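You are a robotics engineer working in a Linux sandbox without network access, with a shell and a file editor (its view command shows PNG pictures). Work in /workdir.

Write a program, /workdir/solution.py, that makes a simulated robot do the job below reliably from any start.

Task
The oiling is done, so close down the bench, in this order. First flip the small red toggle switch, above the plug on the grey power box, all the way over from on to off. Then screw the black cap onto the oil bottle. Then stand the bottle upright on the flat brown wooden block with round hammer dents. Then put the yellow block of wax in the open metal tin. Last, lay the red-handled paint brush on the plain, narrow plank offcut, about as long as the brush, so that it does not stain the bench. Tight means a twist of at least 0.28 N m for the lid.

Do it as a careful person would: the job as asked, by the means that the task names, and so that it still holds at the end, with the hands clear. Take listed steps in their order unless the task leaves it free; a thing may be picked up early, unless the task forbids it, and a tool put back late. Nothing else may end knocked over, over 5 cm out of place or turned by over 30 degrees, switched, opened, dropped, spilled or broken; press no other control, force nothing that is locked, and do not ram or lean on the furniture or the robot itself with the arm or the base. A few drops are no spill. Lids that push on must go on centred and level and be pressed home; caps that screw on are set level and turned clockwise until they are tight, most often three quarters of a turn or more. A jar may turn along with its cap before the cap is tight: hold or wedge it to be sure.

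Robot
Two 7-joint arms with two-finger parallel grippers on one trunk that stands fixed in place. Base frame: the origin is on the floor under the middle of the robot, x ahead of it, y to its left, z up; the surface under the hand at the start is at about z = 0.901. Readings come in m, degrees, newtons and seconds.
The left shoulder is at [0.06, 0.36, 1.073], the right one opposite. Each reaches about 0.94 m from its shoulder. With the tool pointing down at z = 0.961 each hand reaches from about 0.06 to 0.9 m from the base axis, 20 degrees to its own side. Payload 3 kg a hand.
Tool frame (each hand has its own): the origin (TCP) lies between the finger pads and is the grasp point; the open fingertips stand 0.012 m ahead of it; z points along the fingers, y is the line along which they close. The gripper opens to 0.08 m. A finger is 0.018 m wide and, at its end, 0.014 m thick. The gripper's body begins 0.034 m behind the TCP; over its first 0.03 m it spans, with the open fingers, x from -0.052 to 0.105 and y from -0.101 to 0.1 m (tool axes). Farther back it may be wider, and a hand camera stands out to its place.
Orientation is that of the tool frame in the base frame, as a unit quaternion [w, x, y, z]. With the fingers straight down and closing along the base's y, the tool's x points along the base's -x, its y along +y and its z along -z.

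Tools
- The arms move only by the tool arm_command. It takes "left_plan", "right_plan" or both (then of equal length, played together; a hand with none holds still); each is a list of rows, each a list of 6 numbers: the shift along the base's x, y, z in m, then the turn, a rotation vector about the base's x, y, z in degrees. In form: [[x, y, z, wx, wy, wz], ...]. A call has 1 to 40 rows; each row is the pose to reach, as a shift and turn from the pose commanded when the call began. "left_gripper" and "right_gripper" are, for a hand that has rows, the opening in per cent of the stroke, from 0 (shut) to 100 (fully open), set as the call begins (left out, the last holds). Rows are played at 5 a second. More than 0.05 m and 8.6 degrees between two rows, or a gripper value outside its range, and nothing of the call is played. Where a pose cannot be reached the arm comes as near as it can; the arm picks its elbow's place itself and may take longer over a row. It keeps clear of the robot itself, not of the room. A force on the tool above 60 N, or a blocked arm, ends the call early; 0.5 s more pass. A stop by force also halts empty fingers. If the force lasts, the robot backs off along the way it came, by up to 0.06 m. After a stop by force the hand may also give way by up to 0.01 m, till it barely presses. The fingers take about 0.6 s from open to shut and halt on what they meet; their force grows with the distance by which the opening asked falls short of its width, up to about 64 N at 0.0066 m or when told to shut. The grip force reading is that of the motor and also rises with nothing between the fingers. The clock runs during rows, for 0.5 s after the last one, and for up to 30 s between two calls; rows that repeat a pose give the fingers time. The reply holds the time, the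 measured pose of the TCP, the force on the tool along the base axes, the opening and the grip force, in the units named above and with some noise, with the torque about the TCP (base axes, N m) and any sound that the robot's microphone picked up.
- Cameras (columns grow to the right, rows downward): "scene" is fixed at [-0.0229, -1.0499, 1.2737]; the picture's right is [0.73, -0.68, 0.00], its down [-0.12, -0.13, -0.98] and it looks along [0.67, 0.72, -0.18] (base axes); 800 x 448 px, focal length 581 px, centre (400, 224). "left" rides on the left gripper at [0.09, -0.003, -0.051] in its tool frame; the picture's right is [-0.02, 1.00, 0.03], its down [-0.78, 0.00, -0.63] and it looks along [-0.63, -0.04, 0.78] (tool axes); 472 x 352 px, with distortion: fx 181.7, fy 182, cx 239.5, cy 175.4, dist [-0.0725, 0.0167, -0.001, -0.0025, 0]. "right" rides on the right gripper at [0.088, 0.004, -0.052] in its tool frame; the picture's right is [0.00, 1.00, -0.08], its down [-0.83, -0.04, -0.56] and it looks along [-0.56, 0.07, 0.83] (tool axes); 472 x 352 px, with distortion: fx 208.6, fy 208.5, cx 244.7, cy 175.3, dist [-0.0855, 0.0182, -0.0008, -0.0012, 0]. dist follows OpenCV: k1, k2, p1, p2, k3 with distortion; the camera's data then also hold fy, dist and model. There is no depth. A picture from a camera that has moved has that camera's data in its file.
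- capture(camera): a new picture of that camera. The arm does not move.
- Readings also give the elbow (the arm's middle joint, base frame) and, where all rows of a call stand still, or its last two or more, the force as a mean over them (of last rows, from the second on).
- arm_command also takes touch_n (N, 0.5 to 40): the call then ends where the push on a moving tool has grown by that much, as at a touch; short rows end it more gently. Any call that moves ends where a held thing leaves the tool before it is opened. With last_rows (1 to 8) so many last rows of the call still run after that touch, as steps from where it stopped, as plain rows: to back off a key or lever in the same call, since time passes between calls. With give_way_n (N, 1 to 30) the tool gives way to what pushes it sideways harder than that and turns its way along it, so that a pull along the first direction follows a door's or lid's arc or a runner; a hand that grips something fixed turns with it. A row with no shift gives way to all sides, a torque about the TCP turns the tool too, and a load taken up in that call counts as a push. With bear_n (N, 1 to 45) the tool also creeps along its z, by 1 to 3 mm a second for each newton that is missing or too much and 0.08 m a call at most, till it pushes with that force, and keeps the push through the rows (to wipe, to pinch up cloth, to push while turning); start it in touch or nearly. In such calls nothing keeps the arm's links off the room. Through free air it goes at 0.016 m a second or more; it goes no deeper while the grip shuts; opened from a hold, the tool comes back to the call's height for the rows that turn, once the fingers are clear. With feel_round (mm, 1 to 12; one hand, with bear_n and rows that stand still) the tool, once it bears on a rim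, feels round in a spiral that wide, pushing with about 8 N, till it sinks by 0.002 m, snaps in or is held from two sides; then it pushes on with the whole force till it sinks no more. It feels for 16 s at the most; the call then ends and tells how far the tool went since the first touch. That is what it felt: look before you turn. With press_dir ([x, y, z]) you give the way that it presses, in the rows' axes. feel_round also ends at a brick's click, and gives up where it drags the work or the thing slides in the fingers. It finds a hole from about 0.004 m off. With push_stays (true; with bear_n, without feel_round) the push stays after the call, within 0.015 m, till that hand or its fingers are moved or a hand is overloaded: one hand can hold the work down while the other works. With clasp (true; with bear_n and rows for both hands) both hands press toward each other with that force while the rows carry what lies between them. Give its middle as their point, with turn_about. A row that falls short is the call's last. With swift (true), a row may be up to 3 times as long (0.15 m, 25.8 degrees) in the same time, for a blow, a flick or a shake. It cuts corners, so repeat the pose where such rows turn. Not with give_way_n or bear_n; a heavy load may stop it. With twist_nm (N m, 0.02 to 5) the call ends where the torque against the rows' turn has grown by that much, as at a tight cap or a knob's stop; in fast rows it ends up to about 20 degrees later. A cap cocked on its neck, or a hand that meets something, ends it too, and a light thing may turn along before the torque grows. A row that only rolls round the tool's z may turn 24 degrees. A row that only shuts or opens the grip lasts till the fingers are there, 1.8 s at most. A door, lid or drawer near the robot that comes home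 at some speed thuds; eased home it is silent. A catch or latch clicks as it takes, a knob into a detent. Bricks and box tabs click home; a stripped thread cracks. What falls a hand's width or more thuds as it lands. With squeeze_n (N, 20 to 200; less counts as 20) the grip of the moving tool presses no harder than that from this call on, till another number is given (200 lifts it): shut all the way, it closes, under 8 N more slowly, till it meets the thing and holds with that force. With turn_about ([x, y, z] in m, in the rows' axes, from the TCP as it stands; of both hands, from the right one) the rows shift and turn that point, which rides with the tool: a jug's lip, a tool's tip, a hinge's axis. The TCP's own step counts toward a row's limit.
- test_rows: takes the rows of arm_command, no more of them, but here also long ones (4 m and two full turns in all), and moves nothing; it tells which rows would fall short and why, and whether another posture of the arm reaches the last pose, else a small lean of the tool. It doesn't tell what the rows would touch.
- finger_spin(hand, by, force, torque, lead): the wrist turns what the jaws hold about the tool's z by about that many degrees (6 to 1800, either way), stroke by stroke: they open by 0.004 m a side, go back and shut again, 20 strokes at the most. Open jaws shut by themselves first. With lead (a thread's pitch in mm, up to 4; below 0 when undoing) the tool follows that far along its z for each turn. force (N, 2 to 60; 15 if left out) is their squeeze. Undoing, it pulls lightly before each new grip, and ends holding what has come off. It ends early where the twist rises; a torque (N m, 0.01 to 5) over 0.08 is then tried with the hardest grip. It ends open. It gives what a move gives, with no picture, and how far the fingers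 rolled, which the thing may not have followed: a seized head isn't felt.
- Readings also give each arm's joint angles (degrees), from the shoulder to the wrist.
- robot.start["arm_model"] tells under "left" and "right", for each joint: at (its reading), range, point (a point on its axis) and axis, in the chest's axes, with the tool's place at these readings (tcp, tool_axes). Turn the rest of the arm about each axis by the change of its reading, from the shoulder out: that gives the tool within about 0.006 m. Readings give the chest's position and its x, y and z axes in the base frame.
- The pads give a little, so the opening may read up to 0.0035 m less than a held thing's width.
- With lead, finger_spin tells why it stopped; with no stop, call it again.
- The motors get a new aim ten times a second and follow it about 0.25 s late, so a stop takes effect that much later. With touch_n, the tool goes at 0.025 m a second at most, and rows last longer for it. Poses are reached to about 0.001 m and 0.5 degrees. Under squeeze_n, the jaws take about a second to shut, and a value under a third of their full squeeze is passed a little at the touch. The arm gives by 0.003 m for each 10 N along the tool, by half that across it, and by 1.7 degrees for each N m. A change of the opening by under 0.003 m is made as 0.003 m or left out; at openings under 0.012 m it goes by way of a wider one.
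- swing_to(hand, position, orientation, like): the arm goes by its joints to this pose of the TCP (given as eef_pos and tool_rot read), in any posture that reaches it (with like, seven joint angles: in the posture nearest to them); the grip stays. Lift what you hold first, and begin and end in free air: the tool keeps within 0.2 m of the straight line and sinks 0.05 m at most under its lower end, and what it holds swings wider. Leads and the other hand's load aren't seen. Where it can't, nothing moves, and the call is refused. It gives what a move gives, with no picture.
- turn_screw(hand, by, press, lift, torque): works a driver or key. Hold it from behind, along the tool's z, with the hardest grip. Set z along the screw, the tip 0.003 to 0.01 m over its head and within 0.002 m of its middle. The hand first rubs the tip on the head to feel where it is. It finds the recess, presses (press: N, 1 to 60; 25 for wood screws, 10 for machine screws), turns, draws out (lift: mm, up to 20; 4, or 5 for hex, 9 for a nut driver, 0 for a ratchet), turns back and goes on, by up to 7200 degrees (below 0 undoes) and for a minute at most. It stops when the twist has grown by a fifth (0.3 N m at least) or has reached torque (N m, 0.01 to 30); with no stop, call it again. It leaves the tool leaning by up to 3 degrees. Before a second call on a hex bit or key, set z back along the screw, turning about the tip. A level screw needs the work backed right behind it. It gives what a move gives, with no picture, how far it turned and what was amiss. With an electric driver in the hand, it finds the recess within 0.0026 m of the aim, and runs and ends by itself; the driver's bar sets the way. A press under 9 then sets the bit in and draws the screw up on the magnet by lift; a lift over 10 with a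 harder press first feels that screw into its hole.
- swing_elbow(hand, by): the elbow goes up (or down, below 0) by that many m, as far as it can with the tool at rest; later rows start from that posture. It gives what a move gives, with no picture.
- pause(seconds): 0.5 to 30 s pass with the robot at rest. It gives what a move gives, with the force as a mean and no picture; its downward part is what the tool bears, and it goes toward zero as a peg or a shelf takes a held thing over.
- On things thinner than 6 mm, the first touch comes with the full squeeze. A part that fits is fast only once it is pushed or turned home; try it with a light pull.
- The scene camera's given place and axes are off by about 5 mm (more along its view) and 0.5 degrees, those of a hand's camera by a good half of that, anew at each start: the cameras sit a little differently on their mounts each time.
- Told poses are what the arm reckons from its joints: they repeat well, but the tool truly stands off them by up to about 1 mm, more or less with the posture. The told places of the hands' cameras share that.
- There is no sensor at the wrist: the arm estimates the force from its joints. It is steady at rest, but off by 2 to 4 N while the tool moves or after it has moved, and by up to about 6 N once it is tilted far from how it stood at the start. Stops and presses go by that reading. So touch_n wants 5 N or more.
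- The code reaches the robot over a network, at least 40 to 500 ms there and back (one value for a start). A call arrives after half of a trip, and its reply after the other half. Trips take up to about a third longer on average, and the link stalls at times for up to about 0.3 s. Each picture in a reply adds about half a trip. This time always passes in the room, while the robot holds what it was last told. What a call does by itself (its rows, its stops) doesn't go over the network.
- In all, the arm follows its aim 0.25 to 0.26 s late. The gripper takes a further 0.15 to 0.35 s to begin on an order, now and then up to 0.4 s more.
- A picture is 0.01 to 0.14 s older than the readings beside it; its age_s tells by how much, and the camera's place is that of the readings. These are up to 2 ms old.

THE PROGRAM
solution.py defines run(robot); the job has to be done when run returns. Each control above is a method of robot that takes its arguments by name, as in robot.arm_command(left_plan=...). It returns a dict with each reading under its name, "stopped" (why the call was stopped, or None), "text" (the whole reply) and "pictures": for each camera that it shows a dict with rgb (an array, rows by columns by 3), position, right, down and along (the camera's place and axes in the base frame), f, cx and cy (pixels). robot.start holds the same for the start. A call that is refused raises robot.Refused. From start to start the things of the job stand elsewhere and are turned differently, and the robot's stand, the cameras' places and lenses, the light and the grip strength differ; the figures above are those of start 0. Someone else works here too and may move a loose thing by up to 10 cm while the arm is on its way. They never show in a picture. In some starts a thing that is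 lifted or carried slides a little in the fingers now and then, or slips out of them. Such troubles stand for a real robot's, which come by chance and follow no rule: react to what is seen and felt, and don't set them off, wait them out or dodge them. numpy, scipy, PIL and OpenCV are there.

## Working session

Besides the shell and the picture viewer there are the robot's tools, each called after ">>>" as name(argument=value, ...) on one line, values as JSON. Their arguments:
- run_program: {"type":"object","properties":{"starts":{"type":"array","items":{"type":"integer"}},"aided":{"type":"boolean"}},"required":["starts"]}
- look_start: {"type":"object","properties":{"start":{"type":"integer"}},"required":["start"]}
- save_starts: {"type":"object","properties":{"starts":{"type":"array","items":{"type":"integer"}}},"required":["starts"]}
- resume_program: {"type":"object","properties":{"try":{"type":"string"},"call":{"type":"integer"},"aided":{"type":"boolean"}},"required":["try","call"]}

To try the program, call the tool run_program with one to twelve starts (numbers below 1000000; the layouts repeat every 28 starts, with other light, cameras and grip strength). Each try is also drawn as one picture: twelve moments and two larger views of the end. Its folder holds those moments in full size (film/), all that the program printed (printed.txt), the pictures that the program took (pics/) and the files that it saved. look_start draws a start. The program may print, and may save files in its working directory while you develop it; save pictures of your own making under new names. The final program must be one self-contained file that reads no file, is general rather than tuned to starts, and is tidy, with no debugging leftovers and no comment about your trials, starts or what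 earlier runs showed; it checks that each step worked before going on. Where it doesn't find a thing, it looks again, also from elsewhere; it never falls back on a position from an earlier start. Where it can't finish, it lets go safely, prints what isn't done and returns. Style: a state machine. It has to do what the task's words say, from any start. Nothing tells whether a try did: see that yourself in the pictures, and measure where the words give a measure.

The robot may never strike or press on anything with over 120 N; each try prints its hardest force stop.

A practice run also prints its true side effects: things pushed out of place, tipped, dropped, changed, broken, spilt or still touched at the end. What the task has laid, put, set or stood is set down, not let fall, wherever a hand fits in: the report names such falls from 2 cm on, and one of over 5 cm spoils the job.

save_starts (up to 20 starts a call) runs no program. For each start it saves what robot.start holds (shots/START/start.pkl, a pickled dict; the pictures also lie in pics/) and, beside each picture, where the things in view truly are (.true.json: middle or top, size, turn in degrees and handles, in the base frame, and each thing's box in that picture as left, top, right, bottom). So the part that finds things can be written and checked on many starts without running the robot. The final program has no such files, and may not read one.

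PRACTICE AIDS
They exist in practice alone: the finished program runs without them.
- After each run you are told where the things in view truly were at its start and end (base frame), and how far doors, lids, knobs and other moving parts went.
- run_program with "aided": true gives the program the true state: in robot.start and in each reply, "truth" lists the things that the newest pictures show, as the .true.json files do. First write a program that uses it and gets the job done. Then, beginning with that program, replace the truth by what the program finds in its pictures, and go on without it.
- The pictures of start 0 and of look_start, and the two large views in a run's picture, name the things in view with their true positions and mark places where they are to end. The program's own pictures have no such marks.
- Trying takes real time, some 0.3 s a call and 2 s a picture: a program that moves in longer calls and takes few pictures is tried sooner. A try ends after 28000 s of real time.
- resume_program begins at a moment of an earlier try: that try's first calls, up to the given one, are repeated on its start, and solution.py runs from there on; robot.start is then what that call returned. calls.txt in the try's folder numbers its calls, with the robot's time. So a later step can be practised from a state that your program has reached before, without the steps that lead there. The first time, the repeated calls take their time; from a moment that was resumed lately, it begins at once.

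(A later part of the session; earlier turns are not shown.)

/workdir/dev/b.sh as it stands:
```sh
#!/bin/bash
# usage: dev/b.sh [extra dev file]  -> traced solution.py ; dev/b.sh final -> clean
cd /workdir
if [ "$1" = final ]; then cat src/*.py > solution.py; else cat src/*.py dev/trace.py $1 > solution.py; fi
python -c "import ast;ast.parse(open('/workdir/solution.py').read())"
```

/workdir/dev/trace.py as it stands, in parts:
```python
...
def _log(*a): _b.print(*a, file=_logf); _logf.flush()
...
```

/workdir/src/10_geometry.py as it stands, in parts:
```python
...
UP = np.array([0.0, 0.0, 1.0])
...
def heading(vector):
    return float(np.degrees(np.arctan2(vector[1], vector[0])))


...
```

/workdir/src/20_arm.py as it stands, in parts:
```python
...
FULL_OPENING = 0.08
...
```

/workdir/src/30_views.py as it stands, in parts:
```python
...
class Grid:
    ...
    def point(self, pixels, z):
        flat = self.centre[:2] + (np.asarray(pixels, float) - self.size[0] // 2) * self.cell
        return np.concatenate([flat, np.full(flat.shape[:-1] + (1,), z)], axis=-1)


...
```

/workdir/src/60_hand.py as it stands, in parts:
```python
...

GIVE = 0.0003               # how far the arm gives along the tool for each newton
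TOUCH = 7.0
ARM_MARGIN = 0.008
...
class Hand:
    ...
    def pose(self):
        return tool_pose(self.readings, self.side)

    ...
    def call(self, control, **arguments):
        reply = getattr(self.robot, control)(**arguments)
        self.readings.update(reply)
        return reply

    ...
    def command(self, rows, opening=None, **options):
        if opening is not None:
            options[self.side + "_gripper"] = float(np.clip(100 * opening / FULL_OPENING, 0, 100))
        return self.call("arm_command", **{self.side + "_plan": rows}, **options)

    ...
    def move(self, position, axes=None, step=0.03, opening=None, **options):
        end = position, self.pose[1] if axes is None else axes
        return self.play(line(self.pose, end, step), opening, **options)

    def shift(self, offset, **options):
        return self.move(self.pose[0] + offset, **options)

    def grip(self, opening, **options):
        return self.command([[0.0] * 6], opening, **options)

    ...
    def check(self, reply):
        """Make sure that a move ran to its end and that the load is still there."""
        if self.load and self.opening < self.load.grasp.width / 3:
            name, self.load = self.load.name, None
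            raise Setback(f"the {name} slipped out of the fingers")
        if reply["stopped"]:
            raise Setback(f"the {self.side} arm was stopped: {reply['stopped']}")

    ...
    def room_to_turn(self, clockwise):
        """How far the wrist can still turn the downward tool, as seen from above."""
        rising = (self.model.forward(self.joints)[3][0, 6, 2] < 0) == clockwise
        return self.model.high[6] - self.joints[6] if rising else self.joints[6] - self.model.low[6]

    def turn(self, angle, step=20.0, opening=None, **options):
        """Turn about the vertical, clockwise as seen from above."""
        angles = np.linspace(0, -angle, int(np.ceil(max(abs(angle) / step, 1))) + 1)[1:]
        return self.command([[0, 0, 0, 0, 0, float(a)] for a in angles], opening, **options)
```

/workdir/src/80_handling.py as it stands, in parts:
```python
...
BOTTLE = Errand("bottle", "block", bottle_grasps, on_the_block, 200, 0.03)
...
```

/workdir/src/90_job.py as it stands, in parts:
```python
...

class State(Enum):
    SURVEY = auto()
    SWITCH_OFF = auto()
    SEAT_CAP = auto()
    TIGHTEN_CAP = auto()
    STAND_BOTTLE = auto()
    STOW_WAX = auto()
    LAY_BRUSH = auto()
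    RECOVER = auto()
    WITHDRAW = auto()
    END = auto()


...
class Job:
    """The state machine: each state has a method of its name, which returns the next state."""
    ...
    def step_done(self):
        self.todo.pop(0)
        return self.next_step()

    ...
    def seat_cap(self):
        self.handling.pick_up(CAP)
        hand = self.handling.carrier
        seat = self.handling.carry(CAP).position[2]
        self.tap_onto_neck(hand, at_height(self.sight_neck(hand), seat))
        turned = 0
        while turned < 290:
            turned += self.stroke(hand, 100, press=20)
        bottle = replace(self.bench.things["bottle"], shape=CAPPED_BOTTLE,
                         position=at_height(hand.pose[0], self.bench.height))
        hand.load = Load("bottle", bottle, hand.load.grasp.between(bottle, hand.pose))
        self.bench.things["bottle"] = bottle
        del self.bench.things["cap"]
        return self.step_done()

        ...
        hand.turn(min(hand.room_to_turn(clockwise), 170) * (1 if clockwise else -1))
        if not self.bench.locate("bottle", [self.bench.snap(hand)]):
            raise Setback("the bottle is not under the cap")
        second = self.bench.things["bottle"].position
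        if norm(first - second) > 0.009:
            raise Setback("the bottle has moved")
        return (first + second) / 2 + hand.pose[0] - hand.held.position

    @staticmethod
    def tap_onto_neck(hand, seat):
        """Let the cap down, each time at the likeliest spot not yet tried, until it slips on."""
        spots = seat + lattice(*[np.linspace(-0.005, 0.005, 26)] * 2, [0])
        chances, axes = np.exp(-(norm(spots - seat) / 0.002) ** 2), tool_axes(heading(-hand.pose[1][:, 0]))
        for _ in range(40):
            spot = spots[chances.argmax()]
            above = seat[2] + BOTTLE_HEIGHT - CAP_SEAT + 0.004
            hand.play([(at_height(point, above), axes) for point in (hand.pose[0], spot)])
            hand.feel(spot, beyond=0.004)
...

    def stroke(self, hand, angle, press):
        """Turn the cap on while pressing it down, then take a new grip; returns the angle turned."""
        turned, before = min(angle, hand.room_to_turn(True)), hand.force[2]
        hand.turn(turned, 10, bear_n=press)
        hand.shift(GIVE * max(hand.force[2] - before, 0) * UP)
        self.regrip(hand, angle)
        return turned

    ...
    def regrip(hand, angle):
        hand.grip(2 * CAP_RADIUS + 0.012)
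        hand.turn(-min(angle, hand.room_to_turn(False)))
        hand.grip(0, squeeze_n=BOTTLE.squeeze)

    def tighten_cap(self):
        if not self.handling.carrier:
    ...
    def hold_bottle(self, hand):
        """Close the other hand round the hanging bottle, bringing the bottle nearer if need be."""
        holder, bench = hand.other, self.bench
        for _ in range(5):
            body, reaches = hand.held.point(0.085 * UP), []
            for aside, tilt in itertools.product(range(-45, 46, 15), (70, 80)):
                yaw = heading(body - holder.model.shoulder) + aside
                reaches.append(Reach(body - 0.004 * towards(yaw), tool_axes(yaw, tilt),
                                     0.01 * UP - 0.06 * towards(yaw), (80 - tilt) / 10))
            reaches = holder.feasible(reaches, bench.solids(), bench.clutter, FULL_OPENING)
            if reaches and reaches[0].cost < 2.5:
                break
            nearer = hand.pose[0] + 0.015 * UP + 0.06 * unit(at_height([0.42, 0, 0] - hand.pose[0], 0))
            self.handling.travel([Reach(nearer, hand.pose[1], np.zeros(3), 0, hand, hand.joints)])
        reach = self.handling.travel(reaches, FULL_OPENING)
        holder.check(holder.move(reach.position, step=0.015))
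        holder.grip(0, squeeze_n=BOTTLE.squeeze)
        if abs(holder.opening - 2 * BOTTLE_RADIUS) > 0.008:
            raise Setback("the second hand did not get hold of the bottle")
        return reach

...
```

>>> run_program(starts=[0], aided=true)

```text
start 0: the program ran to its end; ended at 146 s after 90 calls; force stops 0; side effects: none; picture: runs/012_start0/film.png
truly, at the start (base frame, m): power switch middle [0.709, -0.741, 1.108], turned to 24.9 degrees (shut -25.0, open 25.0); linseed oil bottle middle [0.524, -0.356, 0.985], turned 154.0 degrees; striking block middle [0.67, -0.251, 0.915], turned -46.0 degrees; beeswax block middle [0.491, -0.276, 0.913], turned -36.0 degrees; open tin middle [0.838, -0.492, 0.932], turned 87.0 degrees; paint brush middle [0.534, -0.603, 0.91], turned -50.0 degrees; wood offcut middle [0.556, -0.081, 0.919], turned -86.0 degrees
truly, at the end (base frame, m): power switch middle [0.709, -0.741, 1.095], turned to -25.0 degrees (shut -25.0, open 25.0); linseed oil bottle middle [0.519, -0.344, 0.985], turned 134.0 degrees; striking block middle [0.67, -0.251, 0.915], turned -46.0 degrees; beeswax block middle [0.491, -0.276, 0.913], turned -36.0 degrees; open tin middle [0.838, -0.492, 0.932], turned 87.0 degrees; paint brush middle [0.534, -0.603, 0.91], turned -50.0 degrees; wood offcut middle [0.556, -0.081, 0.919], turned -86.0 degrees; lid middle [0.519, -0.344, 1.065], turned 141.0 degrees
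truly, parts that move: power switch turns from -25 (shut) to 25 (open) degrees: 24.9 at the start, -25 to 24.9 on the way, -25 at the end; vice jaw slides from -70 (shut) to 49 (open) mm: -0 at the start, -0 to -0 on the way, -0 at the end; vice handle turns from 0 (shut) to 360 (open) degrees: -0 at the start, -0 to -0 on the way, -0 at the end; bolt drawer slides from 0 (shut) to 330 (open) mm: 0 at the start, 0 to 0 on the way, 0 at the end; second timber screw slides from 0 (shut) to 35 (open) mm: 0 at the start, 0 to 0 on the way, 0 at the end
STAND_BOTTLE: the bottle slipped out of the fingers
Not done: stand the bottle on the block; put the wax in the tin; lay the brush on the offcut
```

```bash
cd /workdir && tail -n +22 runs/012_start0/log.txt | cut -c1-200
```

```text
34 snap#15 r inspect<home_in<carry<seat_cap
   grasp [-0.3  0.5 15.1] [  0.1   0.1 -60.1] held [ 523.4 -355.2 1099.4] yaw-0 s0.43  true [ 523. -354. 1109.] yaw-103.0
   locate bottle True [ 523.1 -354.6  900.4] yaw0 s0.34  true [ 524. -356.  985.] yaw154.0
35 t48 r go<travel<home_in n1 p522.1,-354.1,1113.5 o30.9 F0,0,1 Mz0.13 q-3,-16,3,130,1,67,60   
36 t51 r turn<sight_neck<seat_cap n9 p522.6,-354.1,1113.6 o30.9 F-0,-0,0 Mz-0.03 q   
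37 snap#16 r sight_neck<seat_cap
   locate bottle True [ 523.7 -356.7  900.4] yaw0 s0.41  true [ 524. -356.  985.] yaw154.0
38 t52 r tap_onto_neck<seat_cap n2 p523.2,-356.3,1087.9 o30.9 F0,-1,-0 Mz0.06 q   
39 t54 r feel<tap_onto_neck<seat_cap n8 p523.3,-355.5,1073.8 o30.9 F0,0,-0 Mz0.07 q touch_n: 7.0 STOP the force on the tool changed by as much as was  
40 t57 r turn<stroke<seat_cap n10 p524.1,-355.2,1072.6 o30.9 F-1,1,18 Mz-0.03 q bear_n: 20  
41 t58 r move<shift<stroke n1 p523.8,-355.9,1072.7 o30.9 F0,1,9 Mz0.08 q   
42 t60 r grip<regrip<stroke n1 p523.7,-355.7,1072.7 o43.8 F0,-1,0 Mz0.08 q gripper: 55.0  
43 t62 r turn<regrip<stroke n5 p523.8,-356.9,1069.1 o43.8 F-1,-0,0 Mz0.02 q   
44 t64 r grip<regrip<stroke n1 p523.5,-357.2,1069.0 o31.5 F-1,-0,1 Mz0.07 q squeeze_n: 200, gripper: 0.0  
45 t66 r turn<stroke<seat_cap n10 p523.4,-356.7,1068.0 o31.5 F-6,2,19 Mz0.10 q bear_n: 20  
46 t67 r move<shift<stroke n1 p523.6,-356.9,1068.2 o31.5 F-2,1,9 Mz-0.12 q   
47 t68 r grip<regrip<stroke n1 p523.4,-356.8,1068.1 o43.5 F-0,-0,1 Mz-0.01 q gripper: 55.0  
48 t70 r turn<regrip<stroke n5 p523.4,-357.1,1063.9 o43.5 F0,-1,0 Mz0.03 q   
49 t72 r grip<regrip<stroke n1 p523.3,-357.3,1063.8 o31.5 F0,-1,0 Mz0.16 q squeeze_n: 200, gripper: 0.0  
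50 t74 r turn<stroke<seat_cap n10 p524.2,-356.8,1062.8 o31.5 F-2,-0,20 Mz0.18 q bear_n: 20  
51 t75 r move<shift<stroke n1 p523.9,-356.7,1062.8 o31.5 F1,-1,9 Mz-0.09 q   
52 t77 r grip<regrip<stroke n1 p523.9,-356.9,1062.8 o43.5 F-0,-1,0 Mz-0.12 q gripper: 55.0  
53 t78 r turn<regrip<stroke n5 p523.5,-357.6,1058.3 o43.5 F0,-1,0 Mz-0.01 q   
54 t80 r grip<regrip<stroke n1 p523.5,-357.4,1058.3 o31.5 F1,-2,0 Mz0.05 q squeeze_n: 200, gripper: 0.0  
55 t82 r move<shift<tighten_cap n4 p523.5,-357.4,1113.2 o31.5 F1,0,-3 Mz-0.18 q   
56 t88 l go<travel<hold_bottle n25 p520.1,-293.6,1050.8 o80.1 F1,1,-1 Mz0.00 q86,40,-46,92,119,51,-112 gripper: 100.0  
57 t89 l move<hold_bottle<tighten_cap n5 p523.5,-352.8,1039.8 o80.1 F0,-0,-1 Mz0.01 q   
58 t91 l grip<hold_bottle<tighten_cap n1 p523.7,-352.8,1039.7 o63.3 F2,0,-1 Mz0.02 q squeeze_n: 200, gripper: 0.0  
59 t92 l twist<tighten_cap n0 p523.7,-352.8,1039.7 o63.3 F2,1,-1 Mz0.00 q   
59 t92 r twist<tighten_cap n0 p523.2,-357.7,1113.3 o31.5 F-2,-2,-3 Mz-0.06 q   
60 t93 l twist<tighten_cap n0 p523.6,-352.8,1039.7 o63.3 F2,0,-1 Mz0.01 q   
60 t93 r twist<tighten_cap n0 p523.2,-357.7,1113.3 o31.5 F-2,-2,-3 Mz-0.06 q   
61 t94 l twist<tighten_cap n0 p523.7,-352.8,1039.7 o63.3 F2,1,-1 Mz0.03 q   
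61 t94 r twist<tighten_cap n0 p523.2,-357.6,1113.3 o31.5 F-2,-2,-3 Mz-0.06 q   
62 t95 r turn<tighten_cap n30 p522.5,-357.6,1113.6 o31.5 F1,-2,-3 Mz0.13 q twist_nm: 0.42 STOP the torque grew by the amount asked; the command 
63 t96 l twist<tighten_cap n0 p523.3,-352.9,1039.9 o63.3 F1,-0,-1 Mz-0.12 q   
63 t96 r twist<tighten_cap n0 p522.6,-357.5,1113.6 o31.5 F1,-1,-3 Mz0.12 q   
64 t98 l twist<tighten_cap n0 p523.4,-352.9,1040.0 o63.3 F0,-1,-1 Mz-0.12 q   
64 t98 r twist<tighten_cap n0 p522.6,-357.5,1113.6 o31.5 F1,-1,-3 Mz0.11 q   
65 t99 l twist<tighten_cap n0 p523.4,-352.9,1040.0 o63.3 F1,-1,-2 Mz-0.13 q   
65 t99 r twist<tighten_cap n0 p522.6,-357.5,1113.6 o31.5 F1,-1,-3 Mz0.11 q   
66 t100 r grip<regrip<tighten_cap n1 p522.7,-357.5,1113.7 o43.5 F2,-1,0 Mz0.03 q gripper: 55.0  
67 t101 r turn<regrip<tighten_cap n3 p528.0,-361.1,1114.2 o43.2 F19,-9,-2 Mz-0.74 q   
68 t103 r grip<regrip<tighten_cap n1 p527.7,-361.7,1114.6 o22.8 F22,-10,0 Mz-0.01 q squeeze_n: 200, gripper: 0.0  
69 t104 l twist<tighten_cap n0 p513.8,-354.8,1040.1 o63.3 F-22,9,-0 Mz0.28 q   
69 t104 r twist<tighten_cap n0 p527.7,-361.7,1114.6 o22.8 F22,-10,0 Mz-0.02 q   
70 t105 l twist<tighten_cap n0 p513.9,-354.8,1040.0 o63.3 F-22,9,-0 Mz0.27 q   
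70 t105 r twist<tighten_cap n0 p527.7,-361.7,1114.6 o22.8 F22,-10,0 Mz-0.01 q   
71 t106 l twist<tighten_cap n0 p513.9,-354.8,1040.0 o63.3 F-22,9,-0 Mz0.28 q   
71 t106 r twist<tighten_cap n0 p527.6,-361.7,1114.5 o22.8 F22,-10,0 Mz-0.01 q   
72 t110 r turn<tighten_cap n30 p527.4,-364.0,1114.7 o21.6 F0,-2,-0 Mz0.23 q twist_nm: 0.42 STOP the torque grew by the amount asked; the command 
73 t111 l twist<tighten_cap n0 p514.6,-353.0,1039.9 o63.3 F-1,-0,-1 Mz-0.04 q   
73 t111 r twist<tighten_cap n0 p527.5,-363.5,1114.8 o21.6 F1,-1,-1 Mz0.19 q   
74 t112 l twist<tighten_cap n0 p514.6,-353.0,1039.9 o63.3 F-1,-0,-1 Mz0.00 q   
74 t112 r twist<tighten_cap n0 p527.6,-363.3,1114.6 o21.6 F1,-1,-1 Mz0.19 q   
75 t113 l twist<tighten_cap n0 p514.6,-353.0,1039.9 o63.3 F-1,0,-1 Mz-0.02 q   
75 t113 r twist<tighten_cap n0 p527.6,-363.4,1114.6 o21.6 F1,-1,-1 Mz0.18 q   
76 t114 r grip<regrip<tighten_cap n1 p527.6,-363.4,1114.6 o44.4 F-0,-0,-1 Mz0.03 q gripper: 55.0  
77 t115 r turn<regrip<tighten_cap n3 p530.8,-363.4,1115.4 o43.8 F13,-1,0 Mz-0.46 q   
78 t117 r grip<regrip<tighten_cap n1 p528.5,-360.9,1114.9 o0.0 F4,5,1 Mz-0.05 q squeeze_n: 200, gripper: 0.0  
79 t118 l twist<tighten_cap n0 p511.4,-356.3,1039.0 o63.0 F-4,-7,-2 Mz0.05 q   
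79 t118 r twist<tighten_cap n0 p528.5,-360.9,1114.9 o0.0 F4,5,2 Mz-0.05 q   
80 t119 l twist<tighten_cap n0 p511.5,-356.3,1038.9 o63.0 F-4,-7,-2 Mz0.06 q   
80 t119 r twist<tighten_cap n0 p528.5,-360.9,1114.9 o0.0 F4,5,1 Mz-0.05 q   
81 t120 l twist<tighten_cap n0 p511.5,-356.3,1039.0 o63.0 F-4,-6,-2 Mz0.03 q   
81 t120 r twist<tighten_cap n0 p528.5,-360.9,1114.9 o0.0 F4,5,1 Mz-0.05 q   
82 t128 r turn<tighten_cap n30 p530.6,-365.6,1115.9 o0.0 F13,-7,2 Mz0.31 q twist_nm: 0.42  
83 t130 l twist<tighten_cap n0 p509.0,-354.2,1039.2 o63.0 F-14,6,-1 Mz-0.01 q   
83 t130 r twist<tighten_cap n0 p530.4,-365.9,1116.1 o0.0 F13,-7,1 Mz0.28 q   
84 t131 l twist<tighten_cap n0 p508.9,-354.2,1039.1 o63.0 F-14,6,-1 Mz0.01 q   
84 t131 r twist<tighten_cap n0 p530.4,-365.9,1116.1 o0.0 F13,-7,1 Mz0.30 q   
85 t132 l twist<tighten_cap n0 p508.9,-354.2,1039.1 o63.0 F-14,6,-1 Mz0.01 q   
85 t132 r twist<tighten_cap n0 p530.4,-365.9,1116.1 o0.0 F13,-7,1 Mz0.30 q   
86 t133 l grip<tighten_cap n1 p515.2,-352.7,1040.4 o80.1 F-0,0,-1 Mz0.18 q gripper: 100.0  
87 t134 l move<tighten_cap n3 p520.0,-294.0,1050.2 o80.1 F0,-1,-1 Mz0.04 q   
88 t140 l go<travel<park n22 p329.9,499.9,1299.6 o80.1 F0,-1,1 Mz0.10 q8,-46,-20,122,-14,102,-9 gripper: 100.0  
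89 t142 r go<travel<home_in n5 p669.7,-250.2,1115.9 o0.0 F-1,-0,2 Mz0.06 q23,12,-14,97,2,72,-147   
## STAND_BOTTLE: the bottle slipped out of the fingers
90 t146 r go<travel<park n20 p329.3,-500.5,1298.8 o80.1 F0,-1,0 Mz0.06 q-9,-43,-11,123,-8,100,-18 gripper: 100.0  
## Not done: stand the bottle on the block; put the wax in the tin; lay the brush on the offcut
cpu 7
```

```bash
cd /workdir && python - <<'EOF'
p='src/90_job.py'; s=open(p).read()
a=s.index('    def stroke(self'); b=s.index('    @staticmethod\n    def regrip')
s=s[:a]+'''    def stroke(self, hand):
        """Turn the cap, pressing the bottle on the bench, and grip anew; returns the angle turned."""
        angle = max(min(STROKE, hand.room_to_turn(True)), 0)
        rows = [[0, 0, -PRESS_DEPTH, 0, 0, -float(a)] for a in np.linspace(0, angle, 14)]
        hand.check(hand.command(rows[:1] + rows + [[0, 0, -PITCH * angle / 360, 0, 0, -angle]]))
        self.regrip(hand, STROKE)
        return angle

'''+s[b:]
s=s.replace("        turned = 0\n","        hand.grip(0, squeeze_n=BOTTLE.squeeze)\n        turned = 0\n").replace("self.stroke(hand, 100, press=20)","self.stroke(hand)")
s=s.replace('''

class State(''','''PITCH, STROKE = 0.0028, 100
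PRESS_DEPTH = 0.008         # aiming this much too low presses with about 20 N


class State(''')
s=s.replace("point(0.085 * UP)","point(0.082 * UP)")
open(p,'w').write(s)
p='src/60_hand.py'; s=open(p).read()
s=s.replace("GIVE = 0.0003               # how far the arm gives along the tool for each newton\n","")
open(p,'w').write(s)
EOF
cat > tmp/x.py <<'EOF'
ATTEMPTS=1
def _t(self):
    hand = self.handling.carrier
    hand.check(hand.shift(0.055 * UP, step=0.015))
    reach = self.hold_bottle(hand)
    def rep(l):
        r=hand.call('pause',seconds=0.5); _P._r.capture(camera='scene'); T={t['name']:t for t in _P._r.capture(camera=hand.side)['truth']}
        _log('TW',l,'yaw %.1f'%heading(hand.pose[1][:,0]),'holder %.1f'%heading(hand.other.pose[1][:,2]),r[hand.side+'_moment'][2],r[hand.other.side+'_moment'][2],[T.get(n,{}).get('yaw') for n in('lid','linseed oil bottle')])
    rep('0')
    for tq in (0.2,0.3,0.42,0.42):
        r=hand.turn(40, 2, twist_nm=tq); rep((tq,bool(r['stopped'])))
    for k in range(5):
        r=hand.turn(2); rep(('+2',r[hand.side+'_moment'][2]))
    hand.other.grip(FULL_OPENING)
    hand.other.check(hand.other.move(*reach.hover))
    return self.step_done()
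Job.tighten_cap=_t
EOF
dev/b.sh tmp/x.py
```

```text
(no output)
```

>>> run_program(starts=[0], aided=true)

```text
start 0: the program ran to its end; ended at 192 s after 135 calls; force stops 0; side effects: none; picture: runs/013_start0/film.png
truly, at the start (base frame, m): power switch middle [0.709, -0.741, 1.108], turned to 24.9 degrees (shut -25.0, open 25.0); linseed oil bottle middle [0.524, -0.356, 0.985], turned 154.0 degrees; striking block middle [0.67, -0.251, 0.915], turned -46.0 degrees; beeswax block middle [0.491, -0.276, 0.913], turned -36.0 degrees; open tin middle [0.838, -0.492, 0.932], turned 87.0 degrees; paint brush middle [0.534, -0.603, 0.91], turned -50.0 degrees; wood offcut middle [0.556, -0.081, 0.919], turned -86.0 degrees
truly, at the end (base frame, m): power switch middle [0.709, -0.741, 1.095], turned to -25.0 degrees (shut -25.0, open 25.0); linseed oil bottle middle [0.669, -0.25, 1.012], turned 117.0 degrees; striking block middle [0.67, -0.251, 0.915], turned -46.0 degrees; beeswax block middle [0.835, -0.495, 0.922], turned -151.0 degrees; open tin middle [0.835, -0.495, 0.932], turned 88.0 degrees; paint brush middle [0.555, -0.081, 0.945], turned 94.0 degrees; wood offcut middle [0.556, -0.081, 0.919], turned -86.0 degrees
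truly, parts that move: power switch turns from -25 (shut) to 25 (open) degrees: 24.9 at the start, -25 to 24.9 on the way, -25 at the end; vice jaw slides from -70 (shut) to 49 (open) mm: -0 at the start, -0 to -0 on the way, -0 at the end; vice handle turns from 0 (shut) to 360 (open) degrees: -0 at the start, -0 to -0 on the way, -0 at the end; bolt drawer slides from 0 (shut) to 330 (open) mm: 0 at the start, 0 to 0 on the way, 0 at the end; second timber screw slides from 0 (shut) to 35 (open) mm: 0 at the start, 0 to 0 on the way, 0 at the end; first timber screw slides from 0 (shut) to 35 (open) mm: 0 at the start, 0 to 0 on the way, 0 at the end
All done.
```

```bash
cd /workdir && tail -n +29 runs/013_start0/log.txt | grep -v -E "rep<|regrip" | cut -c1-200
```

```text
38 t52 r tap_onto_neck<seat_cap n2 p523.3,-356.3,1087.8 o30.9 F-1,-0,0 Mz0.16 q   
39 t54 r feel<tap_onto_neck<seat_cap n8 p523.3,-355.5,1073.9 o30.9 F-0,0,1 Mz0.08 q touch_n: 7.0 STOP the force on the tool changed by as much as was  
40 t55 r grip<seat_cap n1 p523.3,-355.5,1073.9 o30.6 F-0,0,1 Mz0.06 q squeeze_n: 200, gripper: 0.0  
41 t59 r stroke<seat_cap n16 p523.2,-355.5,1072.9 o30.6 F1,-1,1 Mz-0.05 q   
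45 t67 r stroke<seat_cap n16 p524.3,-355.4,1071.8 o30.6 F1,-0,0 Mz-0.13 q   
49 t76 r stroke<seat_cap n16 p523.8,-355.6,1071.6 o30.6 F2,-0,1 Mz-0.04 q   
53 t82 r move<shift<_t n4 p524.0,-355.4,1126.4 o30.6 F1,0,-3 Mz-0.19 q   
54 t88 l go<travel<hold_bottle n25 p518.8,-291.4,1047.7 o80.1 F2,1,-1 Mz-0.06 q86,40,-45,93,119,51,-112 gripper: 100.0  
55 t90 l move<hold_bottle<_t n5 p525.1,-350.5,1038.7 o80.1 F0,1,-0 Mz0.10 q   
56 t92 l grip<hold_bottle<_t n1 p524.1,-350.6,1038.6 o63.3 F0,1,-0 Mz0.09 q squeeze_n: 200, gripper: 0.0  
TW 0 yaw -70.0 holder -87.1 0.06 0.09 [126.0, 124.0]
58 t94 r turn<_t n20 p523.6,-355.7,1126.5 o30.6 F0,-2,-3 Mz0.15 q twist_nm: 0.2 STOP the torque grew by the amount asked; the command 
TW (0.2, True) yaw -71.2 holder -87.8 0.14 -0.14 [125.0, 123.0]
60 t97 r turn<_t n20 p523.0,-355.5,1126.5 o30.6 F1,-1,-3 Mz0.19 q twist_nm: 0.3 STOP the torque grew by the amount asked; the command 
TW (0.3, True) yaw -72.2 holder -88.7 0.18 -0.22 [124.0, 122.0]
62 t99 r turn<_t n20 p522.8,-355.3,1126.6 o30.6 F1,-1,-3 Mz0.28 q twist_nm: 0.42 STOP the torque grew by the amount asked; the command 
TW (0.42, True) yaw -73.7 holder -90.3 0.26 -0.4 [123.0, 121.0]
64 t102 r turn<_t n20 p522.4,-355.3,1126.5 o30.6 F-1,-1,-3 Mz0.37 q twist_nm: 0.42 STOP the torque grew by the amount asked; the command 
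TW (0.42, True) yaw -75.2 holder -91.8 0.37 -0.24 [121.0, 119.0]
66 t104 r turn<_t n1 p522.5,-355.0,1126.3 o30.6 F-1,-1,-3 Mz1.01 q   
TW ('+2', 1.01) yaw -76.9 holder -92.9 1.16 -0.79 [120.0, 118.0]
68 t106 r turn<_t n1 p522.8,-355.1,1126.2 o30.6 F-2,1,-3 Mz1.50 q   
TW ('+2', 1.5) yaw -78.2 holder -93.6 1.48 -1.32 [118.0, 117.0]
70 t108 r turn<_t n1 p522.4,-355.1,1126.2 o30.6 F-1,-1,-3 Mz1.42 q   
TW ('+2', 1.42) yaw -81.2 holder -93.6 1.44 -1.27 [119.0, 117.0]
72 t111 r turn<_t n1 p522.4,-355.2,1126.4 o30.3 F-0,-1,-3 Mz1.19 q   
TW ('+2', 1.19) yaw -83.0 holder -93.3 1.16 -1.15 [119.0, 118.0]
74 t113 r turn<_t n1 p522.7,-355.2,1126.4 o30.3 F-1,0,-3 Mz1.51 q   
TW ('+2', 1.51) yaw -84.9 holder -93.4 1.57 -1.35 [119.0, 117.0]
76 t116 l grip<_t n1 p523.0,-350.5,1038.6 o80.1 F1,0,-0 Mz-0.11 q gripper: 100.0  
77 t118 l move<_t n2 p522.2,-289.9,1048.8 o80.1 F1,-0,-0 Mz-0.10 q   
78 t123 l go<travel<park n22 p328.9,499.9,1298.8 o80.1 F1,-0,-1 Mz0.23 q7,-46,-19,122,-14,102,-9 gripper: 100.0  
79 t124 r go<travel<home_in n5 p668.4,-250.6,1127.2 o30.3 F-0,-2,-2 Mz0.06 q17,11,-7,97,1,73,-85   
80 snap#17 r inspect<home_in<carry<deliver<stand_bottle
   grasp [  0.    0.  170.4] [  0.   0. 110.] held [ 669.2 -251.3  956.8] yaw-15 s0.41  true [ 669. -250. 1041.] yaw116.0
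   locate block True [ 669.5 -250.8  900.7] yaw45 s0.55  true [ 670. -251.  915.] yaw-46.0
81 t126 r go<travel<home_in n1 p670.0,-250.6,1127.7 o30.3 F-0,-2,-3 Mz0.11 q17,11,-7,96,2,73,-86   
82 t128 r feel<deliver<stand_bottle n13 p669.5,-251.0,1098.3 o30.3 F-0,-1,-2 Mz-0.04 q touch_n: 7.0 STOP the force on the tool changed by as much as was  
83 t130 r grip<let_go<deliver n1 p669.5,-251.0,1098.4 o44.4 F-0,-1,0 Mz-0.06 q gripper: 55.38  
84 t131 r move<shift<let_go n3 p669.7,-251.0,1127.8 o44.4 F0,-0,0 Mz-0.13 q   
85 t132 r move<rise<deliver n2 p669.3,-251.1,1177.8 o44.4 F0,-0,1 Mz-0.07 q   
86 snap#18 r deliver<stand_bottle
87 t138 r go<travel<home_in n9 p492.2,-277.3,999.4 o62.4 F-0,-0,-0 Mz0.05 q16,-8,-8,138,8,59,-141 gripper: 77.5  
88 snap#19 r inspect<home_in<pick_up<deliver<stow_wax
   locate wax True [ 491.6 -277.   900.7] yaw144 s0.42  true [ 491. -276.  913.] yaw-36.0
89 t139 r go<travel<home_in n1 p492.9,-278.0,998.1 o62.4 F-0,-0,-1 Mz-0.07 q16,-8,-8,138,8,59,-141 gripper: 77.5  
90 t143 r feel<pick_up<deliver n12 p492.9,-278.0,928.7 o62.4 F-0,-1,2 Mz0.09 q touch_n: 7.0  
91 t145 r grip<pick_up<deliver n1 p492.9,-278.1,928.7 o39.3 F0,-0,1 Mz0.10 q squeeze_n: 30, gripper: 0.0  
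92 t147 r move<pick_up<deliver n4 p492.9,-277.9,998.5 o39.3 F0,0,-1 Mz-0.06 q   
93 t152 r go<travel<home_in n20 p836.3,-492.5,1017.6 o39.3 F1,-1,-1 Mz0.13 q-0,46,-19,61,25,69,-62   
94 snap#20 r inspect<home_in<carry<deliver<stow_wax
   grasp [-5.9  0.1 28.3] [  0.1 -13.6   0.2] held [ 840.3 -489.3  989.2] yaw40 s0.42  true [ 838. -490. 1002.] yaw-140.0
   locate tin True [ 839.3 -492.5  900.7] yaw0 s0.44  true [ 838. -492.  932.] yaw87.0
95 t154 r go<travel<home_in n2 p834.4,-495.2,1018.2 o39.3 F1,-0,-1 Mz0.12 q2,44,-21,66,26,64,-53   
96 t157 r feel<deliver<stow_wax n10 p834.0,-495.8,957.6 o39.3 F1,-1,0 Mz0.19 q touch_n: 7.0  
97 t158 r grip<let_go<deliver n1 p834.0,-496.1,958.9 o44.1 F1,-1,3 Mz0.09 q gripper: 55.38  
98 t160 r move<shift<let_go n4 p833.8,-495.2,1017.3 o44.4 F1,-2,-0 Mz0.08 q   
99 t161 r move<rise<deliver n2 p833.6,-495.9,1068.3 o44.4 F0,1,1 Mz0.04 q   
100 snap#21 r deliver<stow_wax
101 t164 r go<travel<home_in n11 p485.0,-543.0,984.6 o52.2 F0,0,1 Mz0.03 q21,-10,-44,141,-10,47,35 gripper: 65.0  
102 snap#22 r inspect<home_in<pick_up<deliver<lay_brush
   locate brush True [ 533.3 -601.   900.7] yaw-49 s0.40  true [ 534. -603.  910.] yaw-50.0
103 t166 r go<travel<home_in n1 p484.9,-544.5,985.6 o52.2 F-0,0,1 Mz-0.03 q21,-11,-44,141,-10,47,33 gripper: 65.0  
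104 t171 r feel<pick_up<deliver n12 p483.6,-544.1,915.2 o52.2 F0,-0,1 Mz0.17 q touch_n: 7.0  
105 t172 r grip<pick_up<deliver n1 p483.9,-544.1,915.2 o30.3 F0,-0,1 Mz0.18 q squeeze_n: 50, gripper: 0.0  
106 t174 r move<pick_up<deliver n4 p484.0,-544.2,985.0 o30.3 F-1,-1,-0 Mz0.03 q   
107 t180 r go<travel<home_in n28 p561.1,-156.2,1011.2 o30.3 F-0,-2,0 Mz0.15 q51,3,-29,125,2,53,-73   
108 snap#23 r inspect<home_in<carry<deliver<lay_brush
   grasp [-75.4  -0.4  14.5] [0.3 0.2 0.1] held [556.5 -80.9 997.4] yaw93 s0.40  true [ 557.  -79. 1003.] yaw93.0
   locate offcut True [556.2 -83.1 900.7] yaw94 s0.46  true [556. -81. 919.] yaw-86.0
109 t181 r go<travel<home_in n1 p561.2,-157.9,1010.3 o30.3 F-1,-1,-0 Mz0.11 q51,3,-29,124,2,53,-74   
110 t185 r feel<deliver<lay_brush n16 p561.3,-157.8,951.2 o30.3 F-0,0,0 Mz0.11 q touch_n: 7.0 STOP the force on the tool changed by as much as was  
111 t186 r grip<let_go<deliver n1 p561.3,-157.7,951.1 o44.1 F-0,-1,0 Mz0.18 q gripper: 55.38  
112 t188 r move<shift<let_go n4 p561.5,-158.1,1011.0 o44.1 F-1,-0,-0 Mz-0.12 q   
113 t189 r move<rise<deliver n2 p561.6,-158.6,1061.5 o44.1 F0,0,-0 Mz0.10 q   
114 snap#24 r deliver<lay_brush
115 t192 r go<travel<park n12 p329.4,-499.4,1298.9 o80.1 F0,1,1 Mz0.03 q18,-49,-24,122,-18,104,-3 gripper: 100.0  
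## All done.
cpu 13
```

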